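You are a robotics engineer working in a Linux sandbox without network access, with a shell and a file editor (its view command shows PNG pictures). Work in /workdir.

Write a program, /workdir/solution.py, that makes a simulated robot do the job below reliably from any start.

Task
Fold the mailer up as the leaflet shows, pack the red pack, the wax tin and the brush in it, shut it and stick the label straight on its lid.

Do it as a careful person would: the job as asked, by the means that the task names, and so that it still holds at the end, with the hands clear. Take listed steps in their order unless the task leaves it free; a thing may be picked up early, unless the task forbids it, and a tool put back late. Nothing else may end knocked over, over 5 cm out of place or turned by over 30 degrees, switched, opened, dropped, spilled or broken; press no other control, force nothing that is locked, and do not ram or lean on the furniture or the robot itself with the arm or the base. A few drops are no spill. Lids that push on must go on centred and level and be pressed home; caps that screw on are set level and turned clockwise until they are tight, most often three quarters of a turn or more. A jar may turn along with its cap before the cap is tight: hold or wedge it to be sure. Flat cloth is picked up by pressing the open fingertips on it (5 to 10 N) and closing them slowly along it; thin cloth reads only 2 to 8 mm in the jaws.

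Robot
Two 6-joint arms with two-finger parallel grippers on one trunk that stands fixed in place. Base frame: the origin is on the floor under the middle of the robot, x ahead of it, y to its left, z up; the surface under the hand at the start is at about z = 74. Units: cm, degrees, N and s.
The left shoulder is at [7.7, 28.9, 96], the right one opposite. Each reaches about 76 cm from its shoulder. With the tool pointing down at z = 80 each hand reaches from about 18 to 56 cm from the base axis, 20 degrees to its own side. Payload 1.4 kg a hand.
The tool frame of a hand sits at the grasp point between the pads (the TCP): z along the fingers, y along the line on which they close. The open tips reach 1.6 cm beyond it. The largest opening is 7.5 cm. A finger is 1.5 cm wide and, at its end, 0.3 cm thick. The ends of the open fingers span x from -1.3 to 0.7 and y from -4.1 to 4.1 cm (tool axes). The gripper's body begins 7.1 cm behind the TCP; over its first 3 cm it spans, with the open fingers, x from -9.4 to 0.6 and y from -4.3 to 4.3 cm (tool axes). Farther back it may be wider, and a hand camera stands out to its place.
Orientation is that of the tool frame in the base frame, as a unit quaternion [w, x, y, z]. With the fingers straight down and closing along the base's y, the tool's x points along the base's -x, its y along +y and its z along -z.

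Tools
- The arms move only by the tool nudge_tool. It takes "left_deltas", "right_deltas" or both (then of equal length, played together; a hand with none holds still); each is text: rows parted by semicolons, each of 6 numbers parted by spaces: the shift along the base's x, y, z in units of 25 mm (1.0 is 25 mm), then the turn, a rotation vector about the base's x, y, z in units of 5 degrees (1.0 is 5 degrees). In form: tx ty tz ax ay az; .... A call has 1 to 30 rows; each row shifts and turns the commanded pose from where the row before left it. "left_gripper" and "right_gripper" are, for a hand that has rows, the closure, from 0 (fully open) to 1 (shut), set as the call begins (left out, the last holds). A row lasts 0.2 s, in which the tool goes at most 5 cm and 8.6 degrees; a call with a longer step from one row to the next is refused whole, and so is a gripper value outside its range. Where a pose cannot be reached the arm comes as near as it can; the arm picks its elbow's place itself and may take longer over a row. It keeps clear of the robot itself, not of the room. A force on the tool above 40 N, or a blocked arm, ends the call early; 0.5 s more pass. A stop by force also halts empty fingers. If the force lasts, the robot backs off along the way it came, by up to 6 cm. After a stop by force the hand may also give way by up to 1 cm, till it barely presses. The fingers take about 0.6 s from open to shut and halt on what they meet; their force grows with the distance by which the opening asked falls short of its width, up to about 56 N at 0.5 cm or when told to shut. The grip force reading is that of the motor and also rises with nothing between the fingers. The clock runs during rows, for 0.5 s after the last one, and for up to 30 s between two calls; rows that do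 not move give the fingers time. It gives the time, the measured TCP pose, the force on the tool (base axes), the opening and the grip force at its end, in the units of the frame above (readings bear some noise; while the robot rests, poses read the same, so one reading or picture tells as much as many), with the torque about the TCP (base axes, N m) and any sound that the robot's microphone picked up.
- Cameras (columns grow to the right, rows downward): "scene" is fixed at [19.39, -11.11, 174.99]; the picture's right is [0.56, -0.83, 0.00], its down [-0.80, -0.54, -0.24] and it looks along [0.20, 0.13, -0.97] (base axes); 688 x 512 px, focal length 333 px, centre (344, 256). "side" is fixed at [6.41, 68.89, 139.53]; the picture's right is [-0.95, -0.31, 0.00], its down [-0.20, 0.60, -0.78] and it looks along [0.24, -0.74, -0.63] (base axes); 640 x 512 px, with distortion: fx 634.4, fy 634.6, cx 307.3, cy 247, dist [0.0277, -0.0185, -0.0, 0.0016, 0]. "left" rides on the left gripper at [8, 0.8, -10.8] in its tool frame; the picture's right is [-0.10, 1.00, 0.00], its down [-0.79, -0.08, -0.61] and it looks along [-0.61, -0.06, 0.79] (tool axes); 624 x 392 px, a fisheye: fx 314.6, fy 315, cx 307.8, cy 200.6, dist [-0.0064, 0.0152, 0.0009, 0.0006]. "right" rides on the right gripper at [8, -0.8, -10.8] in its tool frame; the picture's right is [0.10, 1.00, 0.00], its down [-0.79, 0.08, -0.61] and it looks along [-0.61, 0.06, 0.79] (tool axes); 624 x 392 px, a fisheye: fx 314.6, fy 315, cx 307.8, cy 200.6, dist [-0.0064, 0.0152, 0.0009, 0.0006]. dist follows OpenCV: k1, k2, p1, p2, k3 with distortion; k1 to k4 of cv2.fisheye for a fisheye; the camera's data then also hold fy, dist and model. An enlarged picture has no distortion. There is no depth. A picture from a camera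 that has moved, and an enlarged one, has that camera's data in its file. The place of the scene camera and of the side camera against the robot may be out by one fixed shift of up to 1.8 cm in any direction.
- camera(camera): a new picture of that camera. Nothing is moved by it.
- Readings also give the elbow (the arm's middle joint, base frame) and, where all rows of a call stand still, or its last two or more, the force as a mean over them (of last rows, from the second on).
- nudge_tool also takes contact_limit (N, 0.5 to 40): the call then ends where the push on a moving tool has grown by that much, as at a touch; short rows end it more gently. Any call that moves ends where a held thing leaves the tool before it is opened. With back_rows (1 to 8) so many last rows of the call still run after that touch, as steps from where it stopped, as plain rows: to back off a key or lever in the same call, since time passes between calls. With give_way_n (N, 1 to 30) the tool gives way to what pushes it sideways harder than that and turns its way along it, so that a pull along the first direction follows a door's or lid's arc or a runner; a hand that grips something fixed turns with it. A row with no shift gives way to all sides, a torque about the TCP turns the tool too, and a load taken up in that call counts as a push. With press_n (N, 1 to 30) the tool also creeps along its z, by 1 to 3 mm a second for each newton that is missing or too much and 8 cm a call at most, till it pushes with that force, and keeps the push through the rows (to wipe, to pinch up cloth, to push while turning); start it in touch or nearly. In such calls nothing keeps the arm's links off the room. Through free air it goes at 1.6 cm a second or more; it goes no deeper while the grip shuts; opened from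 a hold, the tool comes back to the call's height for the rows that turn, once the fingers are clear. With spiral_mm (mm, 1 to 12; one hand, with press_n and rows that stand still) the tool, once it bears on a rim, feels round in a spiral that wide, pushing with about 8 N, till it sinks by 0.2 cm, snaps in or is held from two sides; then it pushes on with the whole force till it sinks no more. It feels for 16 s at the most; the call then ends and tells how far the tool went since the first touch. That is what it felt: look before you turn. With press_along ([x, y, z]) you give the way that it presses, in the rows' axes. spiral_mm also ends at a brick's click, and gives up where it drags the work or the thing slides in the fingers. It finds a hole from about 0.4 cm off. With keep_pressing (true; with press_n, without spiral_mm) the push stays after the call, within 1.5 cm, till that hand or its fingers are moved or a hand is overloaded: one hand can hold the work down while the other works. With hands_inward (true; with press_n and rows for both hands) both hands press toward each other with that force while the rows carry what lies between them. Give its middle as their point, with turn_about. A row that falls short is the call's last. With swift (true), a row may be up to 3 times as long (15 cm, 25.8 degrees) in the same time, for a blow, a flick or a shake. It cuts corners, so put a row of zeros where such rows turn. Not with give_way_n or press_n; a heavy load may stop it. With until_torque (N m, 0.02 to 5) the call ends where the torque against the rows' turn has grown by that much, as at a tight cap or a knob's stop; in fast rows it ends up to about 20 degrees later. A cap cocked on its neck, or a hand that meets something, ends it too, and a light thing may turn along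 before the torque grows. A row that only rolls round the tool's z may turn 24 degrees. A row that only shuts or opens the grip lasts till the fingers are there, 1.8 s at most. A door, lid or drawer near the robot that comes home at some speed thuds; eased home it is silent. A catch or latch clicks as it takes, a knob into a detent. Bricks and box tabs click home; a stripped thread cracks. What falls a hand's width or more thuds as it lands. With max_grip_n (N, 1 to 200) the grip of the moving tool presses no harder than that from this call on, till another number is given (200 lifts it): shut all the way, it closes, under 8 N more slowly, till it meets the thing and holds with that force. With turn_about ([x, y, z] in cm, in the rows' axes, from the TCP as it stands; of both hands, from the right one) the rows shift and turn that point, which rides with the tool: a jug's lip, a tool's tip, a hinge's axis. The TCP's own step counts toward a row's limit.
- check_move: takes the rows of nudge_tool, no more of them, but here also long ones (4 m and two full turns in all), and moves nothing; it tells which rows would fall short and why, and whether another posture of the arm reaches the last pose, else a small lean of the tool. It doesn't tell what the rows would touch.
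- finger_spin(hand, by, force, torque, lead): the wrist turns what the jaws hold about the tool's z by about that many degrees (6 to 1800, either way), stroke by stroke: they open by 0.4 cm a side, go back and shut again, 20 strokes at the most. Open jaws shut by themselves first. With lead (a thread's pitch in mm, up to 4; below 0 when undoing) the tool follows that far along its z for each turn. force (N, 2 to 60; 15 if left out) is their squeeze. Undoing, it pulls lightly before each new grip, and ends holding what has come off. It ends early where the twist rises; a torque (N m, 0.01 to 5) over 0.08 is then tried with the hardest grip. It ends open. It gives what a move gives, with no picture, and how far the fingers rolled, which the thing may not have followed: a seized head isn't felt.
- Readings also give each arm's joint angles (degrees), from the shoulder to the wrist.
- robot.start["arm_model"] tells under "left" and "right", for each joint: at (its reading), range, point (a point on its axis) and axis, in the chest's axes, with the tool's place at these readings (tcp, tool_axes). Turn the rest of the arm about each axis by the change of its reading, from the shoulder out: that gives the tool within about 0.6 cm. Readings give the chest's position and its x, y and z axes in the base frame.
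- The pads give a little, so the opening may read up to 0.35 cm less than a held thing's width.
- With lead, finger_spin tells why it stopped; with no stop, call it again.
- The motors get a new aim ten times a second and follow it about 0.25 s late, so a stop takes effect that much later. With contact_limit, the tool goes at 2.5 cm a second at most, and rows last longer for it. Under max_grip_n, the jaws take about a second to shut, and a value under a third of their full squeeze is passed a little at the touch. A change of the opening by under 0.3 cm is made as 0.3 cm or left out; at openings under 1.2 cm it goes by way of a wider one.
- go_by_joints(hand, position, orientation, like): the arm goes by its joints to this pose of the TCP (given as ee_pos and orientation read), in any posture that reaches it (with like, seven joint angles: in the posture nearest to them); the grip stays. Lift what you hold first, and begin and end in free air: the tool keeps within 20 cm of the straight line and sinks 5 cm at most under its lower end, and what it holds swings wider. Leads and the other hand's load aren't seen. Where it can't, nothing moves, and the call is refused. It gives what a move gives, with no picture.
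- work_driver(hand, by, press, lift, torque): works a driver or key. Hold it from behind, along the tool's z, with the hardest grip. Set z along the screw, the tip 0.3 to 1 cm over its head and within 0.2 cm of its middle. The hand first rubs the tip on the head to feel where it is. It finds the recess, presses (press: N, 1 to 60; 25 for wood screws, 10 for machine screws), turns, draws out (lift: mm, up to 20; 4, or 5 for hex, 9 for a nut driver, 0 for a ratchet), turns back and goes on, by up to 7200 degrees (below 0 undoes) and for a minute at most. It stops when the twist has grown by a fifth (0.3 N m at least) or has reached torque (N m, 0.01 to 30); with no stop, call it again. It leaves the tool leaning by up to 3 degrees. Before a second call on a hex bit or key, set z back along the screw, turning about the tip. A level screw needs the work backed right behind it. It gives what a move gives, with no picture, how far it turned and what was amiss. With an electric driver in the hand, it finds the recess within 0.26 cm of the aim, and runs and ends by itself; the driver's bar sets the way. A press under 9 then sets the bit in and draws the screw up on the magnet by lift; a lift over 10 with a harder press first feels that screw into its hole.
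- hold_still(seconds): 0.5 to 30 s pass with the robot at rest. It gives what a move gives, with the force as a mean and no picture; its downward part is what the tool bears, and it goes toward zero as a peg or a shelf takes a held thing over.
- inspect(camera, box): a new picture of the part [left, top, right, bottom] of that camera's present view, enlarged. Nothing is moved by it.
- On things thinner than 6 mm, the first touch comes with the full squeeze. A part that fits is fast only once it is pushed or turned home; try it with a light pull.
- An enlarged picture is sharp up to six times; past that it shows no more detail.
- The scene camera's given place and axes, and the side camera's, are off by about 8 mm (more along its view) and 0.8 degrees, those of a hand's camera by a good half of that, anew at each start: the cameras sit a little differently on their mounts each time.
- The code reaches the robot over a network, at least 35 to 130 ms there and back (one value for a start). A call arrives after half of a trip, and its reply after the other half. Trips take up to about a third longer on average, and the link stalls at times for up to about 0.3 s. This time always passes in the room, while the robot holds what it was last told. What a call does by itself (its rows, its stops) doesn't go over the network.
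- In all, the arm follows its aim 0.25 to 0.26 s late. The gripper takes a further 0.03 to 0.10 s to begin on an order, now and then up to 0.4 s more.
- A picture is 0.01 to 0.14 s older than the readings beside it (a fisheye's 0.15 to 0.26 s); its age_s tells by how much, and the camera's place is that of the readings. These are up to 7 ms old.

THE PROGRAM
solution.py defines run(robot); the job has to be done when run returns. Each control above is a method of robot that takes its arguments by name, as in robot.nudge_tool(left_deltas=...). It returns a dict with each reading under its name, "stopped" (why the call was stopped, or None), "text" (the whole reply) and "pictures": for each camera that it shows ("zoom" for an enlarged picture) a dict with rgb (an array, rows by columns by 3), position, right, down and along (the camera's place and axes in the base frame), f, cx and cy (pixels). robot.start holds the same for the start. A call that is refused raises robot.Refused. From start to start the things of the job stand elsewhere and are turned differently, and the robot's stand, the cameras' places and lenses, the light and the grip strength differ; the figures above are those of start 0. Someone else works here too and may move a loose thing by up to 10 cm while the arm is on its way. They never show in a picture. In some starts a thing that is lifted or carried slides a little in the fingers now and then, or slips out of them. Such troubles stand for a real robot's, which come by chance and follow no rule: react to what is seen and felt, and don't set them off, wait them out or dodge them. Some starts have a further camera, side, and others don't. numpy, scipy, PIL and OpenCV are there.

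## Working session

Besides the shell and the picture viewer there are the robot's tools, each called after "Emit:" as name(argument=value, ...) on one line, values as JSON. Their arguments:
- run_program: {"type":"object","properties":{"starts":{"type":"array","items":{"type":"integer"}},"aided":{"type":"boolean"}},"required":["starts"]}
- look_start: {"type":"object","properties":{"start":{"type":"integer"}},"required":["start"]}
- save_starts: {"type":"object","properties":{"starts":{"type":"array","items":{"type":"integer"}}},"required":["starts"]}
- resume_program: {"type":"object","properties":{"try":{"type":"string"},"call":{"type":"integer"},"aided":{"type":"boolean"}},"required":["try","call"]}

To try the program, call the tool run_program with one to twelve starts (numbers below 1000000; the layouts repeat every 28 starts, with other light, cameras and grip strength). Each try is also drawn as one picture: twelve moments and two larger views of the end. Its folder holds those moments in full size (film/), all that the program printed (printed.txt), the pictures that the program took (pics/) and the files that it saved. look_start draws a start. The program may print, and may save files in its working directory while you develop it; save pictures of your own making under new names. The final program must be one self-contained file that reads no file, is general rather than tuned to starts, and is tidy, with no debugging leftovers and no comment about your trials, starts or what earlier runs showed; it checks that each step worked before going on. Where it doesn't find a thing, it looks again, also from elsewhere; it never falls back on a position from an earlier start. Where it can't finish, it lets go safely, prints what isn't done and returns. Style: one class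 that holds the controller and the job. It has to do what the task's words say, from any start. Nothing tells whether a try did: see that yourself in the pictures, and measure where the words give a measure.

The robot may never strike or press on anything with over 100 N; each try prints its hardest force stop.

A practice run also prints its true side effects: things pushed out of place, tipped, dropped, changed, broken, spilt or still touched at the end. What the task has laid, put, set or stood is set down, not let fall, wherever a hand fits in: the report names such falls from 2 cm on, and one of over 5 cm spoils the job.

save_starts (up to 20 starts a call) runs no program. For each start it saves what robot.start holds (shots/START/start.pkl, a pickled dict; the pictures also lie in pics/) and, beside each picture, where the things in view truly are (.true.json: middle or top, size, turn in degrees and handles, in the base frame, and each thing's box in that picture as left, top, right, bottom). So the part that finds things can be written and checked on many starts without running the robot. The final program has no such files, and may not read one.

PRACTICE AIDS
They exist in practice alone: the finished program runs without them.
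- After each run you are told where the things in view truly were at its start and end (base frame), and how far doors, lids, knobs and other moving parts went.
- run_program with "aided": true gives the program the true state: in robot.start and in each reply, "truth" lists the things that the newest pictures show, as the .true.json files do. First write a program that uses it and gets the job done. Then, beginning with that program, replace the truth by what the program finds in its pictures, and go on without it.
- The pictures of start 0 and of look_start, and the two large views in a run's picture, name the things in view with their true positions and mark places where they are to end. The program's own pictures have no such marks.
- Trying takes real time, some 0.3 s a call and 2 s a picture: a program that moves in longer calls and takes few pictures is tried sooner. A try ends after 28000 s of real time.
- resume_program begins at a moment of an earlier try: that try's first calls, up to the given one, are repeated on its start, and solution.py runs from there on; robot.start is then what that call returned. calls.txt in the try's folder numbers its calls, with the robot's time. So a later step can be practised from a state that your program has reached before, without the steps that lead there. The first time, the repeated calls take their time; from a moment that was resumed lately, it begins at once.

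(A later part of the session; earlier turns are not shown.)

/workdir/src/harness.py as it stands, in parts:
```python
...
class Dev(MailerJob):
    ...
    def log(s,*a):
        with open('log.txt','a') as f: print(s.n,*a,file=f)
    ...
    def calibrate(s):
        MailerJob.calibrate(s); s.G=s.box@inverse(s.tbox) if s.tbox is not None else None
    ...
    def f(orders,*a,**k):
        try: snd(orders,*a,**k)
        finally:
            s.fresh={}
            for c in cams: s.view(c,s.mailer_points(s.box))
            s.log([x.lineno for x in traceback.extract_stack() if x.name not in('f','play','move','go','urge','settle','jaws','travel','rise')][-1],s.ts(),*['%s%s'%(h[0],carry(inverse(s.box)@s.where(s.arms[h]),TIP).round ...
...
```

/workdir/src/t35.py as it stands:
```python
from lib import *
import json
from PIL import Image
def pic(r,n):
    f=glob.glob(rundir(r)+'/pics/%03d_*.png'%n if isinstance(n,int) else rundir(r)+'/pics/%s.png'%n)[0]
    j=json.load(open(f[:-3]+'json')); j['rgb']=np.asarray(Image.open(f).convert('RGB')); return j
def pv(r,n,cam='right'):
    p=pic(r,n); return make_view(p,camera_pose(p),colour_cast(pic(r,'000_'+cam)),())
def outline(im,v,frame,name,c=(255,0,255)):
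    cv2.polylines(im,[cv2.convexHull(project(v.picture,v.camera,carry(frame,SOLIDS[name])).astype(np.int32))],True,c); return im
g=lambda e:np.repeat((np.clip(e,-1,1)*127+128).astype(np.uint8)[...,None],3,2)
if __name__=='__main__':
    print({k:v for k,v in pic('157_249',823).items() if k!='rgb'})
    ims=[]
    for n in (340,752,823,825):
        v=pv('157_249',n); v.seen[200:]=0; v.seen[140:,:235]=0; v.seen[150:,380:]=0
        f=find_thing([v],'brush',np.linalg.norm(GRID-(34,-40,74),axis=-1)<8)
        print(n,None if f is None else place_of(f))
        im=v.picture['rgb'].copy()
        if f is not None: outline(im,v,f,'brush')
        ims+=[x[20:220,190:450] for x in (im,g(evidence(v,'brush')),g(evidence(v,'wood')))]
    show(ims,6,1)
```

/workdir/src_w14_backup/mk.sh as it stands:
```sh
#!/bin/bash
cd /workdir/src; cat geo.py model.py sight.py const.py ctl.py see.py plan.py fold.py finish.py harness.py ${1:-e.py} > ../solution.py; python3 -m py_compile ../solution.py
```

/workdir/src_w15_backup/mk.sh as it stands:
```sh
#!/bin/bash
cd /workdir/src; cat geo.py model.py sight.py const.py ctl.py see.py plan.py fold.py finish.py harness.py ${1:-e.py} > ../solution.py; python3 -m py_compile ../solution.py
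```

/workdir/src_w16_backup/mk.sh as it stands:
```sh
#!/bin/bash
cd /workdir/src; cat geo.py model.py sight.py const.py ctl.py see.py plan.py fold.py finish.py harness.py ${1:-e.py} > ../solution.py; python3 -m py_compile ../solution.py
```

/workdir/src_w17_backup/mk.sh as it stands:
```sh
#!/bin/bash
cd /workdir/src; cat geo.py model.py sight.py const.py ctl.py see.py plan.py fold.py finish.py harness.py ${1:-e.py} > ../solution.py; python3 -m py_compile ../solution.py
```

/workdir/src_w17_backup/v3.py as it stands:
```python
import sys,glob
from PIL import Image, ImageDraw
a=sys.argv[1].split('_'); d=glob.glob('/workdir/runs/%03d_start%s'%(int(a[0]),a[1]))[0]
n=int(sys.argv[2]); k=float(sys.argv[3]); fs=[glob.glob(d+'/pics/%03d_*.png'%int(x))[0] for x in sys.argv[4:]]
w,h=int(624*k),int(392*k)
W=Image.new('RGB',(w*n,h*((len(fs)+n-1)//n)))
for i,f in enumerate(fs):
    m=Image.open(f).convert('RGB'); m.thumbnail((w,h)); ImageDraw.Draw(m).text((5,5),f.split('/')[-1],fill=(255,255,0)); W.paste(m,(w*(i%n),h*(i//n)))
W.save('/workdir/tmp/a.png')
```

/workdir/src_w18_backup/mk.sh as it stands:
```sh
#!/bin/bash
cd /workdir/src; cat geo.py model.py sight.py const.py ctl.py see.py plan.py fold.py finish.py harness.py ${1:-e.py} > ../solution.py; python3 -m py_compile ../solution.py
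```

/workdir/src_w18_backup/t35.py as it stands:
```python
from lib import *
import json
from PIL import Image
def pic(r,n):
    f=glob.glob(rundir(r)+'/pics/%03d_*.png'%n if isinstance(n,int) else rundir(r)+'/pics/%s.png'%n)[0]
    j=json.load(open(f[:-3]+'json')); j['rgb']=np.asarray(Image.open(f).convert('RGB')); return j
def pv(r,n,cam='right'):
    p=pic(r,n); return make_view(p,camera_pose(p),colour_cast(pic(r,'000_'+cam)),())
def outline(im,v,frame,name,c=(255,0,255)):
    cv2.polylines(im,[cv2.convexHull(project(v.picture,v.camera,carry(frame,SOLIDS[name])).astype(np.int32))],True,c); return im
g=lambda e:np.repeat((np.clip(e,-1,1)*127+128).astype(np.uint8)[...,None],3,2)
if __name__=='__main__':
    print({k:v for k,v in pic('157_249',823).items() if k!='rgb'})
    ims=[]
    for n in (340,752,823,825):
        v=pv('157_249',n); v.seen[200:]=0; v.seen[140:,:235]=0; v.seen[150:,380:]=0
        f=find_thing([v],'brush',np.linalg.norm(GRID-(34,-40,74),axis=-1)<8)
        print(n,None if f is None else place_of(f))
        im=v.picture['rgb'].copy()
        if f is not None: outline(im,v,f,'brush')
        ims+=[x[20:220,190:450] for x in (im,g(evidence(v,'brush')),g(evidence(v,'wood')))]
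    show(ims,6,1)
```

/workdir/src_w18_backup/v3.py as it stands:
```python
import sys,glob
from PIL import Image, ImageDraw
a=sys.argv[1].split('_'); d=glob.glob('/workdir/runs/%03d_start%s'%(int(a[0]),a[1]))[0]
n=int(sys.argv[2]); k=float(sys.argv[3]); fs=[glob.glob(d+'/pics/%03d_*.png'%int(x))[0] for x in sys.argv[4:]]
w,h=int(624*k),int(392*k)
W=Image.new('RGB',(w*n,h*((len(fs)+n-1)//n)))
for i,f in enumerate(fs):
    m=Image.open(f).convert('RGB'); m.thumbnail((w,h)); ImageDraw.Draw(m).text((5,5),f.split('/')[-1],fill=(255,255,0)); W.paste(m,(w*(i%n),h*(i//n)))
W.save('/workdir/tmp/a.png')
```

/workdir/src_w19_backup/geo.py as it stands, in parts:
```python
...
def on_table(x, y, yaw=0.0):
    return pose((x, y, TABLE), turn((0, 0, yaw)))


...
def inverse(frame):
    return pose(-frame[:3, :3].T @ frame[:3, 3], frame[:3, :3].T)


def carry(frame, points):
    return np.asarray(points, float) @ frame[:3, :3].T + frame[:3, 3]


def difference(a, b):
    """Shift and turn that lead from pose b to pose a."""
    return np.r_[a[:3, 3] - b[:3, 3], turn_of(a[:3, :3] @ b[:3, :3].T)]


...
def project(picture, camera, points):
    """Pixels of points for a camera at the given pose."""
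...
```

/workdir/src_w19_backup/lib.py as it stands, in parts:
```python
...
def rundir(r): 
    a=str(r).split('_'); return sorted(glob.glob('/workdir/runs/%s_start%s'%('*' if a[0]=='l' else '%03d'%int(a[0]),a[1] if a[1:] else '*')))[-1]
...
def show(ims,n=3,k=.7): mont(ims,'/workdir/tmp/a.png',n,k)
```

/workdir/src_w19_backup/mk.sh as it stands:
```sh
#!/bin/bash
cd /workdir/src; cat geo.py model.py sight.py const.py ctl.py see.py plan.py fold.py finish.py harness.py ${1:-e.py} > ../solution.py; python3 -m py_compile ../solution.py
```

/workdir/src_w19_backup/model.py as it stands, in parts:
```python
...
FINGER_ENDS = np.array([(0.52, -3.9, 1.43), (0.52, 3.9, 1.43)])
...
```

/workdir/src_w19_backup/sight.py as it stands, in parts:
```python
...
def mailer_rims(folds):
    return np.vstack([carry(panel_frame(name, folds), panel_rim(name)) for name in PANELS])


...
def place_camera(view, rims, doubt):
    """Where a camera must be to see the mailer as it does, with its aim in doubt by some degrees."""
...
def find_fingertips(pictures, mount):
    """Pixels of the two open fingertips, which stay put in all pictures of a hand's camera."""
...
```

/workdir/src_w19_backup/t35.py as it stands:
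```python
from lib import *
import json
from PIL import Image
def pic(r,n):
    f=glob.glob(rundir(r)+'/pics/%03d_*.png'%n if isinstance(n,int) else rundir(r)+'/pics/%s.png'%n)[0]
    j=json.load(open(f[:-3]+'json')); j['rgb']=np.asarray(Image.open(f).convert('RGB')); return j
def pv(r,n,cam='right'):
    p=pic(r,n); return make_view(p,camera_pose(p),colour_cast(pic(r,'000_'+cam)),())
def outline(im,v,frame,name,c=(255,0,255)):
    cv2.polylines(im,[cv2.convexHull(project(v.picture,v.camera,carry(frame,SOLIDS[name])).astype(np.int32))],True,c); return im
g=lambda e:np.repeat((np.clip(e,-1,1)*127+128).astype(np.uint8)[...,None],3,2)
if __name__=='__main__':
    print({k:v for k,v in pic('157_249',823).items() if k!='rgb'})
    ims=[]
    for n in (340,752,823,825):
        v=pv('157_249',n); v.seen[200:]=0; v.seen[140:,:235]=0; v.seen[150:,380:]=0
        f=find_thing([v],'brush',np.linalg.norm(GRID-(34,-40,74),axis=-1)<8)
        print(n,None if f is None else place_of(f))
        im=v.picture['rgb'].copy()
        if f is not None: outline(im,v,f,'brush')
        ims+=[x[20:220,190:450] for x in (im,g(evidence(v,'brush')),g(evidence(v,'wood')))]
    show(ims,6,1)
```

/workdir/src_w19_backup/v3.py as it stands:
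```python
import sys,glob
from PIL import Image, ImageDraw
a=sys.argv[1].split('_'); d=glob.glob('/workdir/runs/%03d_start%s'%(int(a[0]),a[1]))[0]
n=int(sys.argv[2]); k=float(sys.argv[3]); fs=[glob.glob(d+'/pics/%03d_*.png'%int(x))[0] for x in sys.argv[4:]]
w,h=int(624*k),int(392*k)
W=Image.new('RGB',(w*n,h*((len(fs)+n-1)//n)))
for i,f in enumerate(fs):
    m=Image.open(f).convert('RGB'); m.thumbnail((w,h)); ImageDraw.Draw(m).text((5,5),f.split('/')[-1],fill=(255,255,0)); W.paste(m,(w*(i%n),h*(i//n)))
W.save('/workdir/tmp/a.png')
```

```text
truly, at the start (base frame, cm): mailer middle [43.1, 3.5, 74.1], turned -115.0 degrees; red pack middle [37.4, -36.6, 74.8], turned -68.0 degrees; mailer inside top [43.4, 3.3, 74.3], turned -115.0 degrees; wax tin middle [61.2, -28.1, 74.8], turned -71.0 degrees; brush middle [52.3, -29.5, 74.9], turned -58.0 degrees; label middle [54.4, 32.4, 81.5], turned -73.0 degrees; mailer right inner wall middle [34.7, -14.6, 74.1], turned to 0.0 degrees (shut 90.0, open 0.0); mailer right wall top middle [36.2, -11.5, 74.1], turned to 0.0 degrees (shut 90.0, open 0.0); mailer right outer wall middle [37.6, -8.3, 74.1], turned to -0.0 degrees (shut 90.0, open 0.0); mailer right back ear middle [45.9, -11.0, 74.1], turned to 0.0 degrees (shut 90.0, open 0.0); mailer right lid wing middle [54.3, -13.9, 74.1], turned to 0.0 degrees (shut 90.0, open 0.0); mailer right front ear middle [30.2, -3.8, 74.1], turned to -0.0 degrees (shut 90.0, open 0.0); mailer back wall middle [51.1, -0.2, 74.1], turned to -0.0 degrees (shut 90.0, open 0.0); mailer left front ear middle [40.2, 18.0, 74.1], turned to -0.0 degrees (shut 90.0, open 0.0); mailer lid middle [58.9, -3.8, 74.1], turned to -0.0 degrees (shut 90.0, open 0.0); label feeder middle [58.3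, 33.6, 77.7], turned -73.0 degrees
truly, at the end (base frame, cm): mailer middle [41.5, -6.5, 74.1], turned -89.0 degrees; red pack middle [41.2, -1.1, 75.1], turned -87.0 degrees; mailer inside top [41.9, -6.5, 74.3], turned -89.0 degrees; wax tin middle [41.6, -6.0, 75.1], turned -79.0 degrees; brush middle [41.4, -11.3, 75.2], turned -90.0 degrees; label middle [41.5, -6.4, 80.4], turned -88.0 degrees; mailer right wall top middle [41.7, -16.1, 80.5], turned to 86.7 degrees (shut 90.0, open 0.0); mailer right front ear middle [38.5, -16.1, 77.2], turned to 89.5 degrees (shut 90.0, open 0.0); mailer right outer wall middle [41.7, -16.4, 77.3], turned to 89.6 degrees (shut 90.0, open 0.0); mailer right inner wall middle [41.7, -15.7, 77.4], turned to 92.7 degrees (shut 90.0, open 0.0); label feeder middle [58.3, 33.6, 77.7], turned -73.0 degrees; mailer right lid wing middle [41.7, -14.7, 78.0], turned to 103.2 degrees (shut 90.0, open 0.0); mailer right back ear middle [44.8, -16.0, 77.1], turned to 89.5 degrees (shut 90.0, open 0.0); mailer lid middle [41.5, -6.5, 80.2], turned to 91.2 degrees (shut 90.0, open 0.0); mailer front wall middle [35.8, -6.6, 77.3], turned to 89.2 degrees (shut 90.0, open 0.0); mailer tuck flap middle [36.1, -6.6, 77.2], turned to 88.4 degrees (shut 90.0, open 0.0)
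truly, parts that move: mailer right inner wall turns from 90 (shut) to 0 (open) degrees: 0 at the start, 0 to 106.6 on the way, 92.7 at the end; mailer right wall top turns from 90 (shut) to 0 (open) degrees: 0 at the start, -0.1 to 99.6 on the way, 86.7 at the end; mailer right outer wall turns from 90 (shut) to 0 (open) degrees: -0 at the start, -0 to 90.5 on the way, 89.6 at the end; mailer right back ear turns from 90 (shut) to 0 (open) degrees: 0 at the start, 0 to 167.5 on the way, 89.5 at the end; mailer right lid wing turns from 90 (shut) to 0 (open) degrees: 0 at the start, 0 to 172 on the way, 103.2 at the end; mailer right front ear turns from 90 (shut) to 0 (open) degrees: -0 at the start, -40 to 172 on the way, 89.5 at the end; mailer back wall turns from 90 (shut) to 0 (open) degrees: -0 at the start, -0.1 to 91.2 on the way, 91.2 at the end; mailer left front ear turns from 90 (shut) to 0 (open) degrees: -0 at the start, -40 to 172 on the way, 89.5 at the end

start 343: the program ran to its end; ended at 1458 s after 832 calls; force stops 0; side effects: none; picture: runs/163_start343/film.png
truly, at the start (base frame, cm): mailer middle [27.3, 12.0, 74.1], turned -69.0 degrees; red pack middle [26.2, -17.8, 74.8], turned -140.0 degrees; mailer inside top [27.7, 12.1, 74.3], turned -69.0 degrees; wax tin middle [46.0, -5.3, 74.8], turned 56.0 degrees; brush middle [37.7, -17.4, 74.9], turned -37.0 degrees; label middle [43.2, 36.7, 81.5], turned -67.0 degrees; mailer back wall middle [35.5, 15.1, 74.1], turned to -0.0 degrees (shut 90.0, open 0.0); mailer right inner wall middle [34.4, -6.6, 74.1], turned to 0.0 degrees (shut 90.0, open 0.0); mailer left back ear middle [31.1, 26.3, 74.1], turned to 0.0 degrees (shut 90.0, open 0.0); mailer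 right wall top middle [33.2, -3.4, 74.1], turned to 0.0 degrees (shut 90.0, open 0.0); mailer lid middle [43.6, 18.2, 74.1], turned to -0.0 degrees (shut 90.0, open 0.0); mailer left lid wing middle [39.7, 28.5, 74.1], turned to 0.0 degrees (shut 90.0, open 0.0); mailer left outer wall middle [22.6, 24.1, 74.1], turned to -0.0 degrees (shut 90.0, open 0.0); mailer right outer wall middle [31.9, -0.2, 74.1], turned to -0.0 degrees (shut 90.0, open 0.0); mailer right front ear middle [23.5, -2.3, 74.1], turned to -0.0 degrees (shut 90.0, open 0.0); mailer left wall top middle [21.4, 27.4, 74.1], turned to 0.0 degrees (shut 90.0, open 0.0)
truly, at the end (base frame, cm): mailer middle [41.7, -5.2, 74.1], turned -90.0 degrees; red pack middle [41.8, -0.3, 75.1], turned -90.0 degrees; wax tin middle [42.6, -5.1, 75.1], turned 11.0 degrees; brush middle [41.8, -10.3, 75.2], turned -90.0 degrees; label middle [41.8, -5.2, 80.4], turned -90.0 degrees; label feeder middle [46.9, 38.3, 77.7], turned -67.0 degrees; mailer right wall top middle [41.6, -14.7, 80.5], turned to 83.2 degrees (shut 90.0, open 0.0); mailer right front ear middle [38.5, -14.7, 77.2], turned to 89.5 degrees (shut 90.0, open 0.0); mailer right outer wall middle [41.6, -15.1, 77.3], turned to 89.6 degrees (shut 90.0, open 0.0); mailer right inner wall middle [41.7, -14.4, 77.4], turned to 96.1 degrees (shut 90.0, open 0.0); mailer right lid wing middle [41.7, -13.4, 78.0], turned to 103.2 degrees (shut 90.0, open 0.0); mailer right back ear middle [44.7, -14.7, 77.1], turned to 89.5 degrees (shut 90.0, open 0.0); mailer lid middle [41.7, -5.2, 80.2], turned to 91.2 degrees (shut 90.0, open 0.0); mailer front wall middle [36.0, -5.2, 77.3], turned to 89.2 degrees (shut 90.0, open 0.0); mailer tuck flap middle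 [36.3, -5.2, 77.2], turned to 88.4 degrees (shut 90.0, open 0.0); mailer left wall top middle [41.8, 4.3, 80.5], turned to 79.9 degrees (shut 90.0, open 0.0)
truly, parts that move: mailer back wall turns from 90 (shut) to 0 (open) degrees: -0 at the start, -0 to 91.2 on the way, 91.2 at the end; mailer right inner wall turns from 90 (shut) to 0 (open) degrees: 0 at the start, 0 to 98.3 on the way, 96.1 at the end; mailer left back ear turns from 90 (shut) to 0 (open) degrees: 0 at the start, -0.1 to 171.3 on the way, 89.5 at the end; mailer right wall top turns from 90 (shut) to 0 (open) degrees: 0 at the start, -0.1 to 99.5 on the way, 83.2 at the end; mailer lid turns from 90 (shut) to 0 (open) degrees: -0 at the start, -1.5 to 91.3 on the way, 91.2 at the end; mailer left lid wing turns from 90 (shut) to 0 (open) degrees: 0 at the start, 0 to 172 on the way, 98 at the end; mailer left outer wall turns from 90 (shut) to 0 (open) degrees: -0 at the start, -0 to 90.4 on the way, 89.6 at the end; mailer right outer wall turns from 90 (shut) to 0 (open) degrees: -0 at the start, -0 to 90.5 on the way, 89.6 at the end

start 345: the program ran to its end; ended at 1774 s after 1050 calls; force stops 0; side effects: none; picture: runs/163_start345/film.png
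truly, at the start (base frame, cm): mailer middle [28.1, 9.2, 74.1], turned -63.0 degrees; red pack middle [43.7, -18.5, 74.8], turned -157.0 degrees; mailer inside top [28.5, 9.4, 74.3], turned -63.0 degrees; wax tin middle [27.8, -25.0, 74.8], turned -5.0 degrees; brush middle [49.6, -28.5, 74.9], turned -167.0 degrees; label middle [25.2, 37.0, 81.5], turned -70.0 degrees; mailer back wall middle [36.0, 13.2, 74.1], turned to -0.0 degrees (shut 90.0, open 0.0); mailer left back ear middle [30.5, 23.8, 74.1], turned to 0.0 degrees (shut 90.0, open 0.0); mailer left outer wall middle [22.3, 20.9, 74.1], turned to -0.0 degrees (shut 90.0, open 0.0); mailer front wall middle [20.3, 5.3, 74.1], turned to 0.0 degrees (shut 90.0, open 0.0); mailer lid middle [43.7, 17.0, 74.1], turned to -0.0 degrees (shut 90.0, open 0.0); mailer right back ear middle [41.2, 2.4, 74.1], turned to 0.0 degrees (shut 90.0, open 0.0); mailer right outer wall middle [33.9, -2.4, 74.1], turned to -0.0 degrees (shut 90.0, open 0.0); mailer left wall top middle [20.7, 24.0, 74.1], turned to 0.0 degrees (shut 90.0, open 0.0); mailer left lid wing middle [38.8, 26.9, 74.1], turned to 0.0 degrees (shut 90.0, open 0.0); mailer left front ear middle [15.0, 16.1, 74.1], turned to -0.0 degrees (shut 90.0, open 0.0)
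truly, at the end (base frame, cm): mailer middle [41.6, -6.9, 74.1], turned -90.0 degrees; red pack middle [41.6, -1.6, 75.1], turned -86.0 degrees; mailer inside top [42.0, -6.9, 74.3], turned -90.0 degrees; wax tin middle [42.5, -6.5, 75.1], turned -44.0 degrees; brush middle [41.8, -11.7, 75.2], turned 90.0 degrees; label middle [41.2, -7.1, 80.4], turned -90.0 degrees; label feeder middle [29.0, 38.4, 77.7], turned -70.0 degrees; mailer right wall top middle [41.7, -16.5, 80.5], turned to 85.0 degrees (shut 90.0, open 0.0); mailer right front ear middle [38.5, -16.5, 77.2], turned to 89.5 degrees (shut 90.0, open 0.0); mailer right outer wall middle [41.7, -16.8, 77.3], turned to 89.6 degrees (shut 90.0, open 0.0); mailer right inner wall middle [41.7, -16.1, 77.4], turned to 94.3 degrees (shut 90.0, open 0.0); mailer right lid wing middle [41.7, -15.1, 78.0], turned to 103.3 degrees (shut 90.0, open 0.0); mailer right back ear middle [44.7, -16.4, 77.1], turned to 89.5 degrees (shut 90.0, open 0.0); mailer lid middle [41.7, -6.9, 80.2], turned to 91.2 degrees (shut 90.0, open 0.0); mailer front wall middle [35.9, -7.0, 77.3], turned to 89.2 degrees (shut 90.0, open 0.0); mailer tuck flap middle [36.2, -7.0, 77.2], turned to 88.4 degrees (shut 90.0, open 0.0)
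truly, parts that move: mailer back wall turns from 90 (shut) to 0 (open) degrees: -0 at the start, -0.1 to 92.4 on the way, 91.2 at the end; mailer left back ear turns from 90 (shut) to 0 (open) degrees: 0 at the start, 0 to 168.6 on the way, 89.5 at the end; mailer left outer wall turns from 90 (shut) to 0 (open) degrees: -0 at the start, -0 to 90.5 on the way, 89.6 at the end; mailer front wall turns from 90 (shut) to 0 (open) degrees: 0 at the start, 0 to 148.1 on the way, 89.2 at the end; mailer lid turns from 90 (shut) to 0 (open) degrees: -0 at the start, -1.5 to 91.5 on the way, 91.2 at the end; mailer right back ear turns from 90 (shut) to 0 (open) degrees: 0 at the start, 0 to 167.7 on the way, 89.5 at the end; mailer right outer wall turns from 90 (shut) to 0 (open) degrees: -0 at the start, -0.1 to 90.5 on the way, 89.6 at the end; mailer left wall top turns from 90 (shut) to 0 (open) degrees: 0 at the start, 0 to 99.6 on the way, 85.2 at the end
```

```bash
cd /workdir/src; ls ../runs/163_start296/pics | grep png | sort -n | head -60 | tr '\n' ' '; python3 v3.py 163_296 5 0.55 $(ls ../runs/163_start296/pics | grep png | sort -n | sed -n 5,39p | cut -d_ -f1 | sed 's/^0*//'); grep -n "ERROR_MEAN\b.*=\|ERROR_SPREAD\b.*=" -A2 model.py; grep -n "def true_pose" -A16 model.py; grep -n "FINGER_ENDS" model.py; cat ../runs/163_start296/pics/012_left.json
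```

```text
000_left.png 000_right.png 000_scene.png 000_side.png 004_scene.png 005_left.png 006_right.png 010_left.png 012_left.png 015_left.png 017_left.png 021_left.png 023_left.png 026_left.png 028_left.png 031_left.png 033_left.png 036_left.png 038_left.png 042_right.png 045_right.png 047_right.png 050_right.png 052_right.png 055_right.png 057_right.png 060_right.png 063_right.png 065_right.png 068_right.png 070_right.png 074_left.png 077_left.png 088_left.png 089_right.png 092_scene.png 093_left.png 094_right.png 098_left.png 100_left.png 102_left.png 105_left.png 107_left.png 109_left.png 112_left.png 114_left.png 116_left.png 119_left.png 121_left.png 123_left.png 127_right.png 129_right.png 132_right.png 134_right.png 136_right.png 138_right.png 141_right.png 143_right.png 145_right.png 148_right.png 7:FINGER_ENDS = np.array([(0.52, -3.9, 1.43), (0.52, 3.9, 1.43)])
{"position": [33.52, 8.35, 99.64], "right": [0.7064, 0.7034, 0.078], "down": [0.4372, -0.5204, 0.7336], "along": [0.5565, -0.4841, -0.6752], "f": 314.6, "cx": 307.8, "cy": 200.6, "fy": 315.0, "dist": [-0.0064, 0.0152, 0.0009, 0.0006], "model": "fisheye", "age_s": 0.217}
```

View /workdir/tmp/a.png

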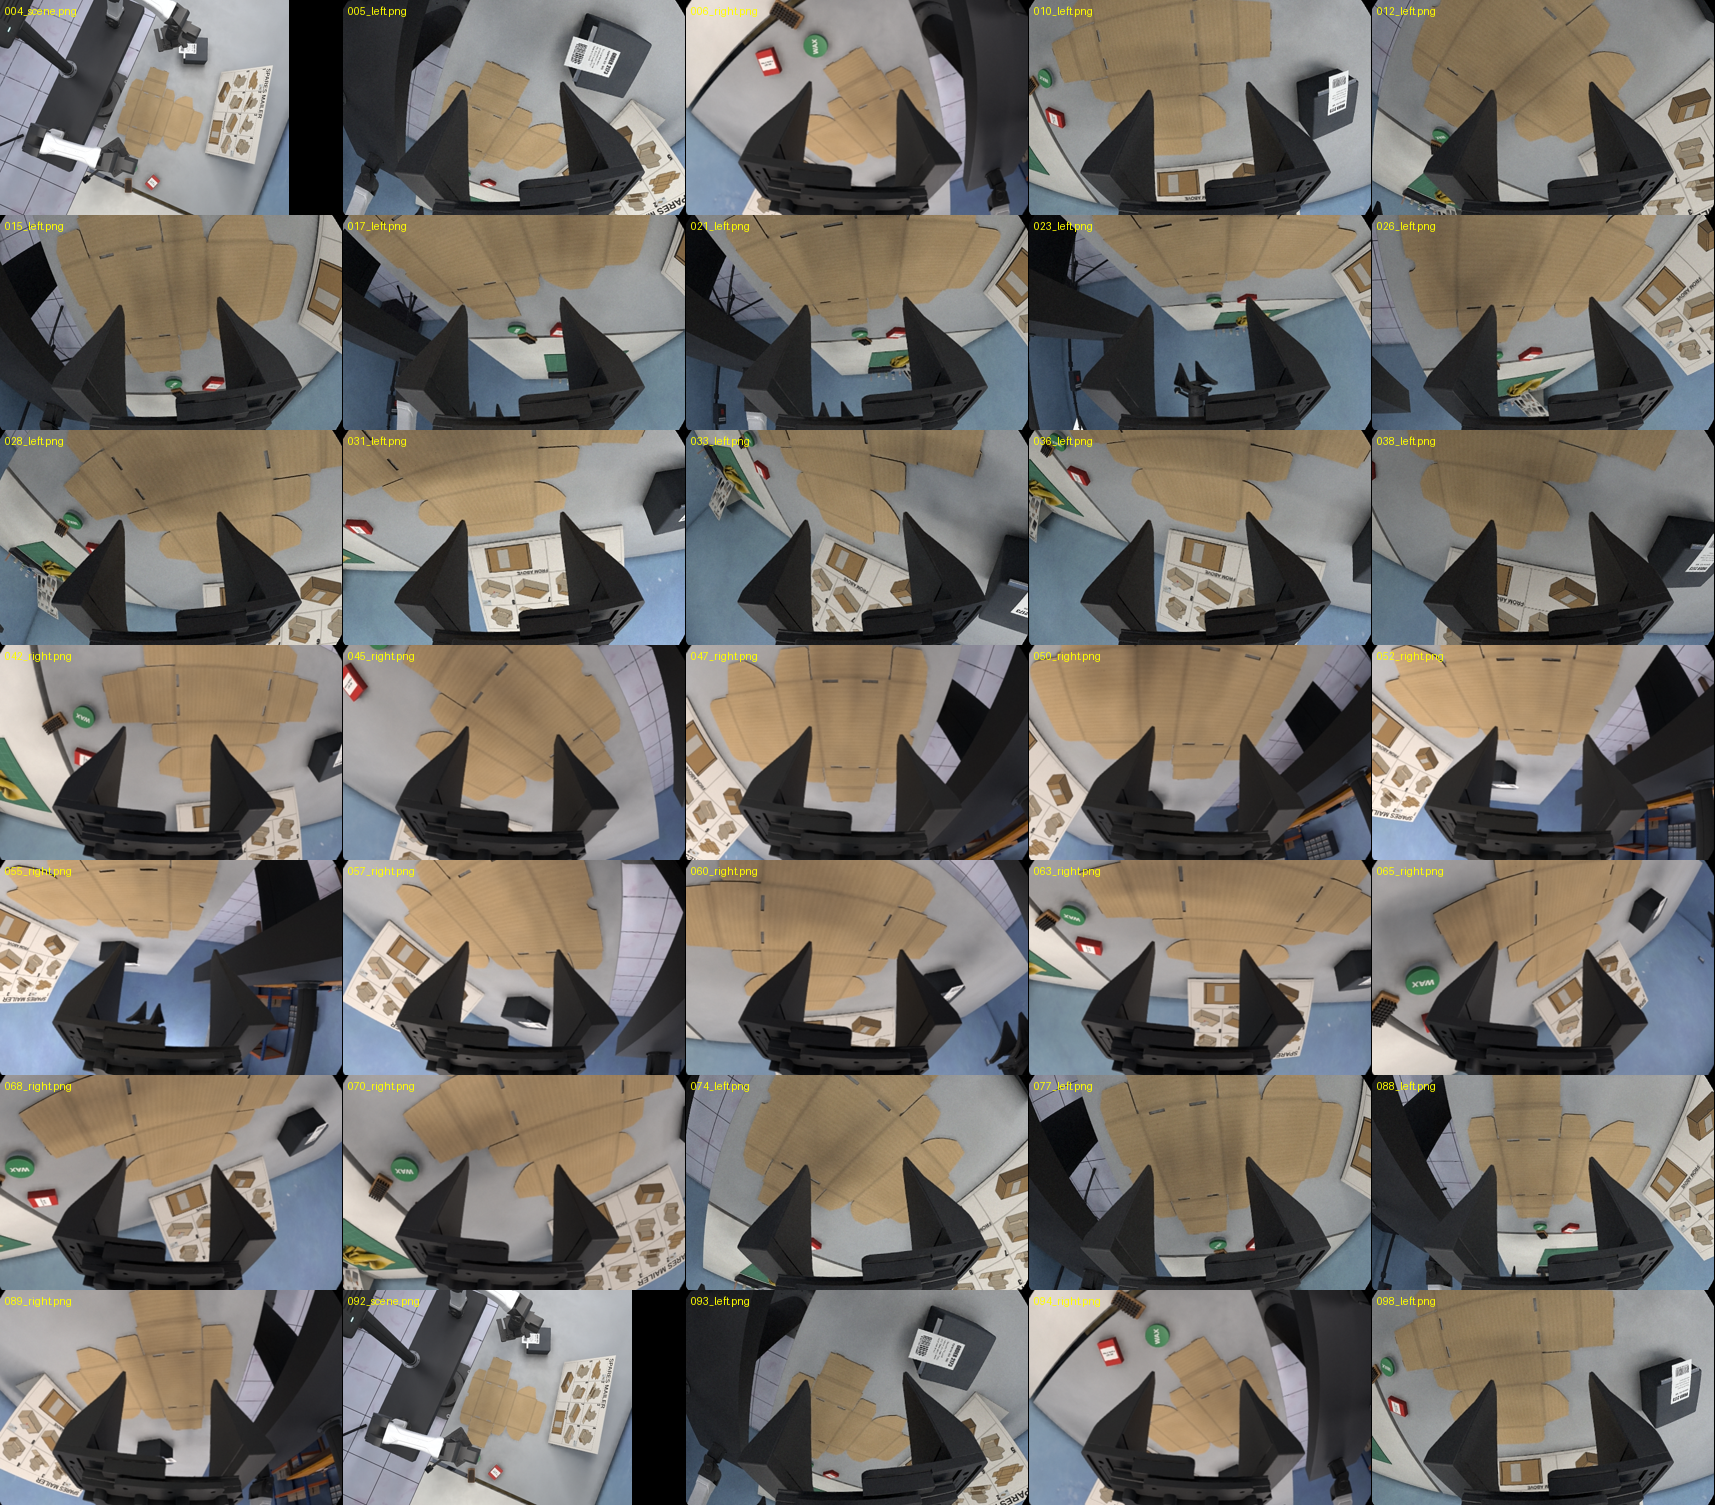

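```bash
cd /workdir/src && grep -n "ERROR_MEAN\b.*=\|ERROR_SPREAD\b.*=" -B2 -A2 geo.py; grep -n "def true_pose" -A16 geo.py; ls ../runs/163_start296/pics | grep png | sort -n | tail -32 | tr '\n' ' '; cat > t42.py <<'E'
from t35 import *
r='163_296'
import os
fs=sorted(os.listdir(rundir(r)+'/pics'))
ims=[]
for cam,side in (('left',1),('right',-1)):
    ns=[int(f[:3]) for f in fs if f.endswith(cam+'.png') and 9<int(f[:3])<80]
    P=[pic(r,n) for n in ns]
    M=np.eye(4); M[:3,3]=(8,.8*side,-10.8); M[:3,:3]=Rotation.from_matrix(np.array([[-.1*side,1,0],[-.79,-.08*side,-.61],[-.61,-.06*side,.79]]).T).as_matrix()
    nom=project(P[0],M,FINGER_ENDS); tips=find_fingertips(P,M)
    print(cam,nom.ravel(),tips.ravel(),(tips-nom).ravel())
    b=np.percentile([p['rgb'] for p in P],70,axis=0).astype(np.uint8)
    for a,t in zip(nom,tips):
        l,tp=(a.astype(int)-40); q=cv2.resize(b[tp:tp+80,l:l+80],None,fx=4,fy=4)
        cv2.circle(q,tuple(((t-(l,tp))*4).astype(int)),3,(255,0,255)); cv2.circle(q,tuple(((a-(l,tp))*4).astype(int)),3,(0,255,255)); ims.append(q)
    box=on_table(37,-2.8,5); rims=carry(box,mailer_rims({}))
    for n in ns:
        v=pv(r,n,cam); dark=cv2.dilate(np.uint8(b[...,0]<70),np.ones((7,7),np.uint8)); v.card*=1-dark
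        fit=place_camera(v,rims,10)
        print(n,fit.count,round(fit.share,2),difference(inverse(v.camera)@fit.camera,np.eye(4)))
show(ims,4,1)
E
python3 t42.py; grep -h calibrated ../runs/15[0-9]*/log.txt ../runs/162*/log.txt | awk '{printf "%.2f ",$3}'
```

```text
29-GAIN = np.radians([80.0, 80.0, 80.0, 10.0, 10.0, 10.0])
30-# Error terms of an arm: joint zeros, camera mount (shift, turn), stand (shift, turn), sag of joints 2 to 5.
31:ERROR_MEAN = np.r_[0, 0.4, 0.2, np.zeros(9), 0.3, 0, 0.1, 0, -0.75, 0, 0.06, 0.03, 0.55, 1.15]
32:ERROR_SPREAD = np.r_[0.5, 0.8, 0.8, 2.5, 2.0, 3.0, [0.35] * 3, [0.3] * 3, 0.9, 0.3, 0.25, 0.15, 0.25, 0.05, 0.03, 0.04, 0.1, 0.2]
33-
34-
--
164-        points=np.array(model["point"])[JOINTS] + chest, axes=unit(np.array(model["axis"])[JOINTS]),
165-        tool=pose(model["tcp"] + chest, Rotation.from_matrix(np.array(model["tool_axes"]).T).as_matrix()),
166:        errors=ERROR_MEAN.copy(), angles=zero.copy(), aim=zero.copy(), way=np.zeros(6))
167-
168-
129:def true_pose(arm, angles, way, errors=None, load=None):
130-    """Where the tool really is at these motor readings, reached in the directions `way`."""
131-    errors = arm.errors if errors is None else errors
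132-    load = weight_torques(arm, angles) if load is None else load
133-    sag = np.r_[0, errors[18:22], 0] * (load - vec(0, 11, 5.7, 0.6, 0, 0))
134-    stand = pose(errors[12:15]) @ about(vec(35, 0, 80), errors[15:18])
135-    return stand @ chain(arm, angles + errors[:6] + sag - PLAY * way)[0]
136-
137-
138-def solve(arm, goal, angles):
139-    """Motor angles near the given ones that bring the real tool to the goal, and the miss; the pitch gives way first."""
140-    angles, tip = np.array(angles, float), pose(1.5 * UP)
141-    scale = vec(1, 1, 1, 0.15, 0.025, 0.15)[:, None] * np.kron(np.eye(2), goal[:3, :3].T)
142-    for _ in range(40):
143-        miss = scale @ difference(goal @ tip, true_pose(arm, angles, 0.0) @ tip)
144-        if np.linalg.norm(miss) < 0.01:
145-            break
158_left.png 168_left.png 169_right.png 172_scene.png 173_left.png 174_right.png 177_left.png 179_left.png 181_left.png 184_left.png 186_left.png 188_left.png 190_left.png 192_left.png 195_left.png 197_left.png 199_left.png 201_left.png 205_right.png 207_right.png 209_right.png 211_right.png 214_right.png 216_right.png 218_right.png 220_right.png 222_right.png 225_right.png 227_right.png 229_right.png 232_left.png 234_left.png left [224.61 175.01 390.9  160.78] [218.01 164.24 400.54 149.69] [ -6.6  -10.78   9.63 -11.09]
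10 191 0.99 [ 0.63  1.57  1.58  5.8   2.07 -4.96]
12 181 0.99 [ 0.98  0.05  0.96  4.73  0.09 -6.31]
15 188 0.99 [-0.25 -1.47  0.95 -0.3  -1.58 -7.64]
17 166 0.99 [-1.89 -0.95  1.21 -2.45  0.26 -8.13]
21 188 1.0 [-0.59 -1.03  0.61 -0.99  0.04 -8.3 ]
23 193 1.0 [-1.16 -0.72  0.53 -2.06  2.08 -8.09]
26 164 0.99 [ 0.36 -1.37  0.81  3.37 -1.63 -5.8 ]
28 171 0.99 [ 1.06  0.71  1.05  5.81  2.2  -4.57]
31 157 0.99 [ 1.05  0.21  1.93  6.19  1.75 -2.15]
33 177 0.99 [-0.16  1.33  1.2   4.58  2.89 -6.42]
36 163 1.0 [ 0.74  0.86  1.47  6.11  3.01 -3.49]
38 150 1.0 [ 0.32  1.39  1.8   6.35  3.05 -3.31]
74 179 0.99 [ 0.95 -0.08  0.91  4.74 -0.36 -6.12]
77 180 0.99 [-0.17 -1.5   0.84  0.07 -1.69 -7.59]
right [224.7  160.78 390.99 175.01] [225.38 148.5  392.63 163.64] [  0.69 -12.28   1.64 -11.37]
42 211 1.0 [ 0.75 -0.07  0.11 -2.08 -2.14  2.24]
45 189 1.0 [ 0.93  0.07  0.13 -1.63 -3.27  1.58]
47 194 0.99 [ 0.86  0.64  0.23 -0.02 -3.21  0.94]
50 145 1.0 [ 0.72  0.49  0.34  0.54 -2.88  0.75]
52 202 1.0 [ 0.71  0.7   0.13  0.33 -2.43  0.52]
55 196 0.99 [ 0.58  0.75 -0.02  0.57 -1.9   0.67]
57 180 0.99 [ 0.86  0.46 -0.09 -1.21 -2.93  1.34]
60 178 1.0 [ 0.86 -0.06 -0.02 -1.89 -2.2   1.25]
63 178 1.0 [ 0.61  0.12 -0.11 -2.07 -2.01  2.59]
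65 186 1.0 [ 0.58  0.15 -0.06 -1.51 -1.7   1.02]
68 191 1.0 [ 0.45  0.19 -0.14 -2.02 -1.52  1.99]
70 169 0.99 [ 0.58 -0.01 -0.15 -1.89 -1.33  2.31]
0.96 1.45 0.89 
```

View /workdir/tmp/a.png

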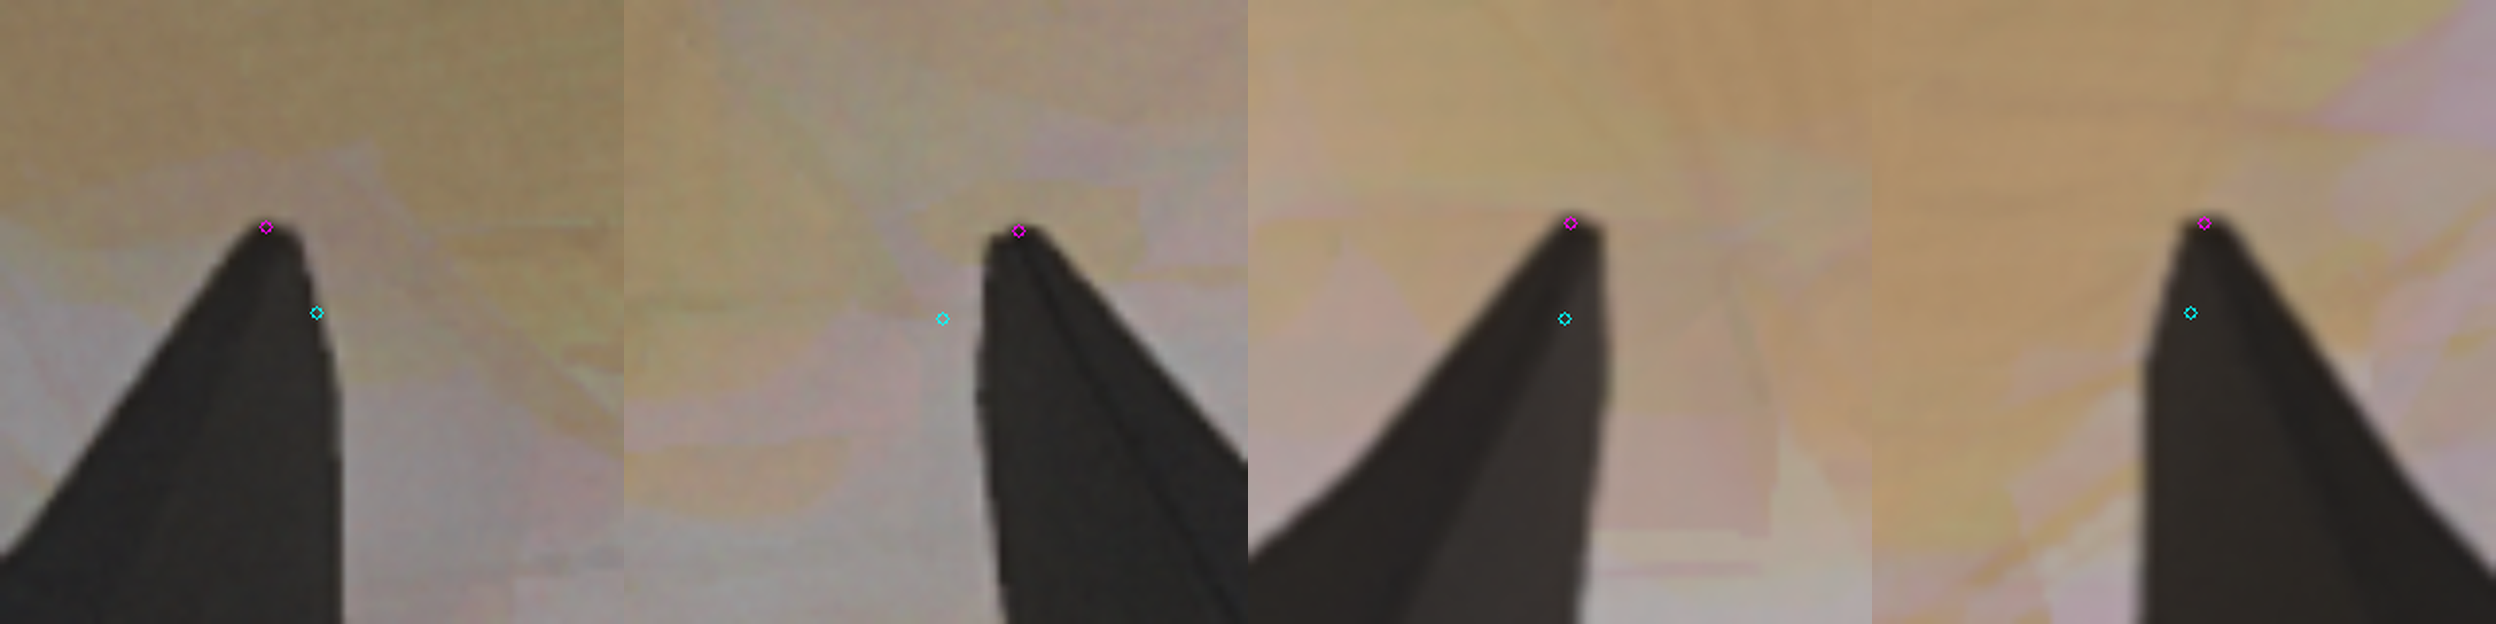

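```bash
cd /workdir/src && cat > e4.py <<'E'
def go(robot):
    Dev.MAXT=99; Dev.MAXTR=14; Dev.PEEK=False
    s=Dev(robot); f=s.solve_errors
    def g(sightings):
        m=f(sightings); pickle.dump((sightings,s.arms,s.box),open('cal.pkl','wb')); s.log('solve',len(sightings),round(m,2)); return m
    s.solve_errors=g
    s.calibrate_scene=lambda:None
    s.calibrate()
E
./mk.sh e4.py
```

```text
(no output)
```

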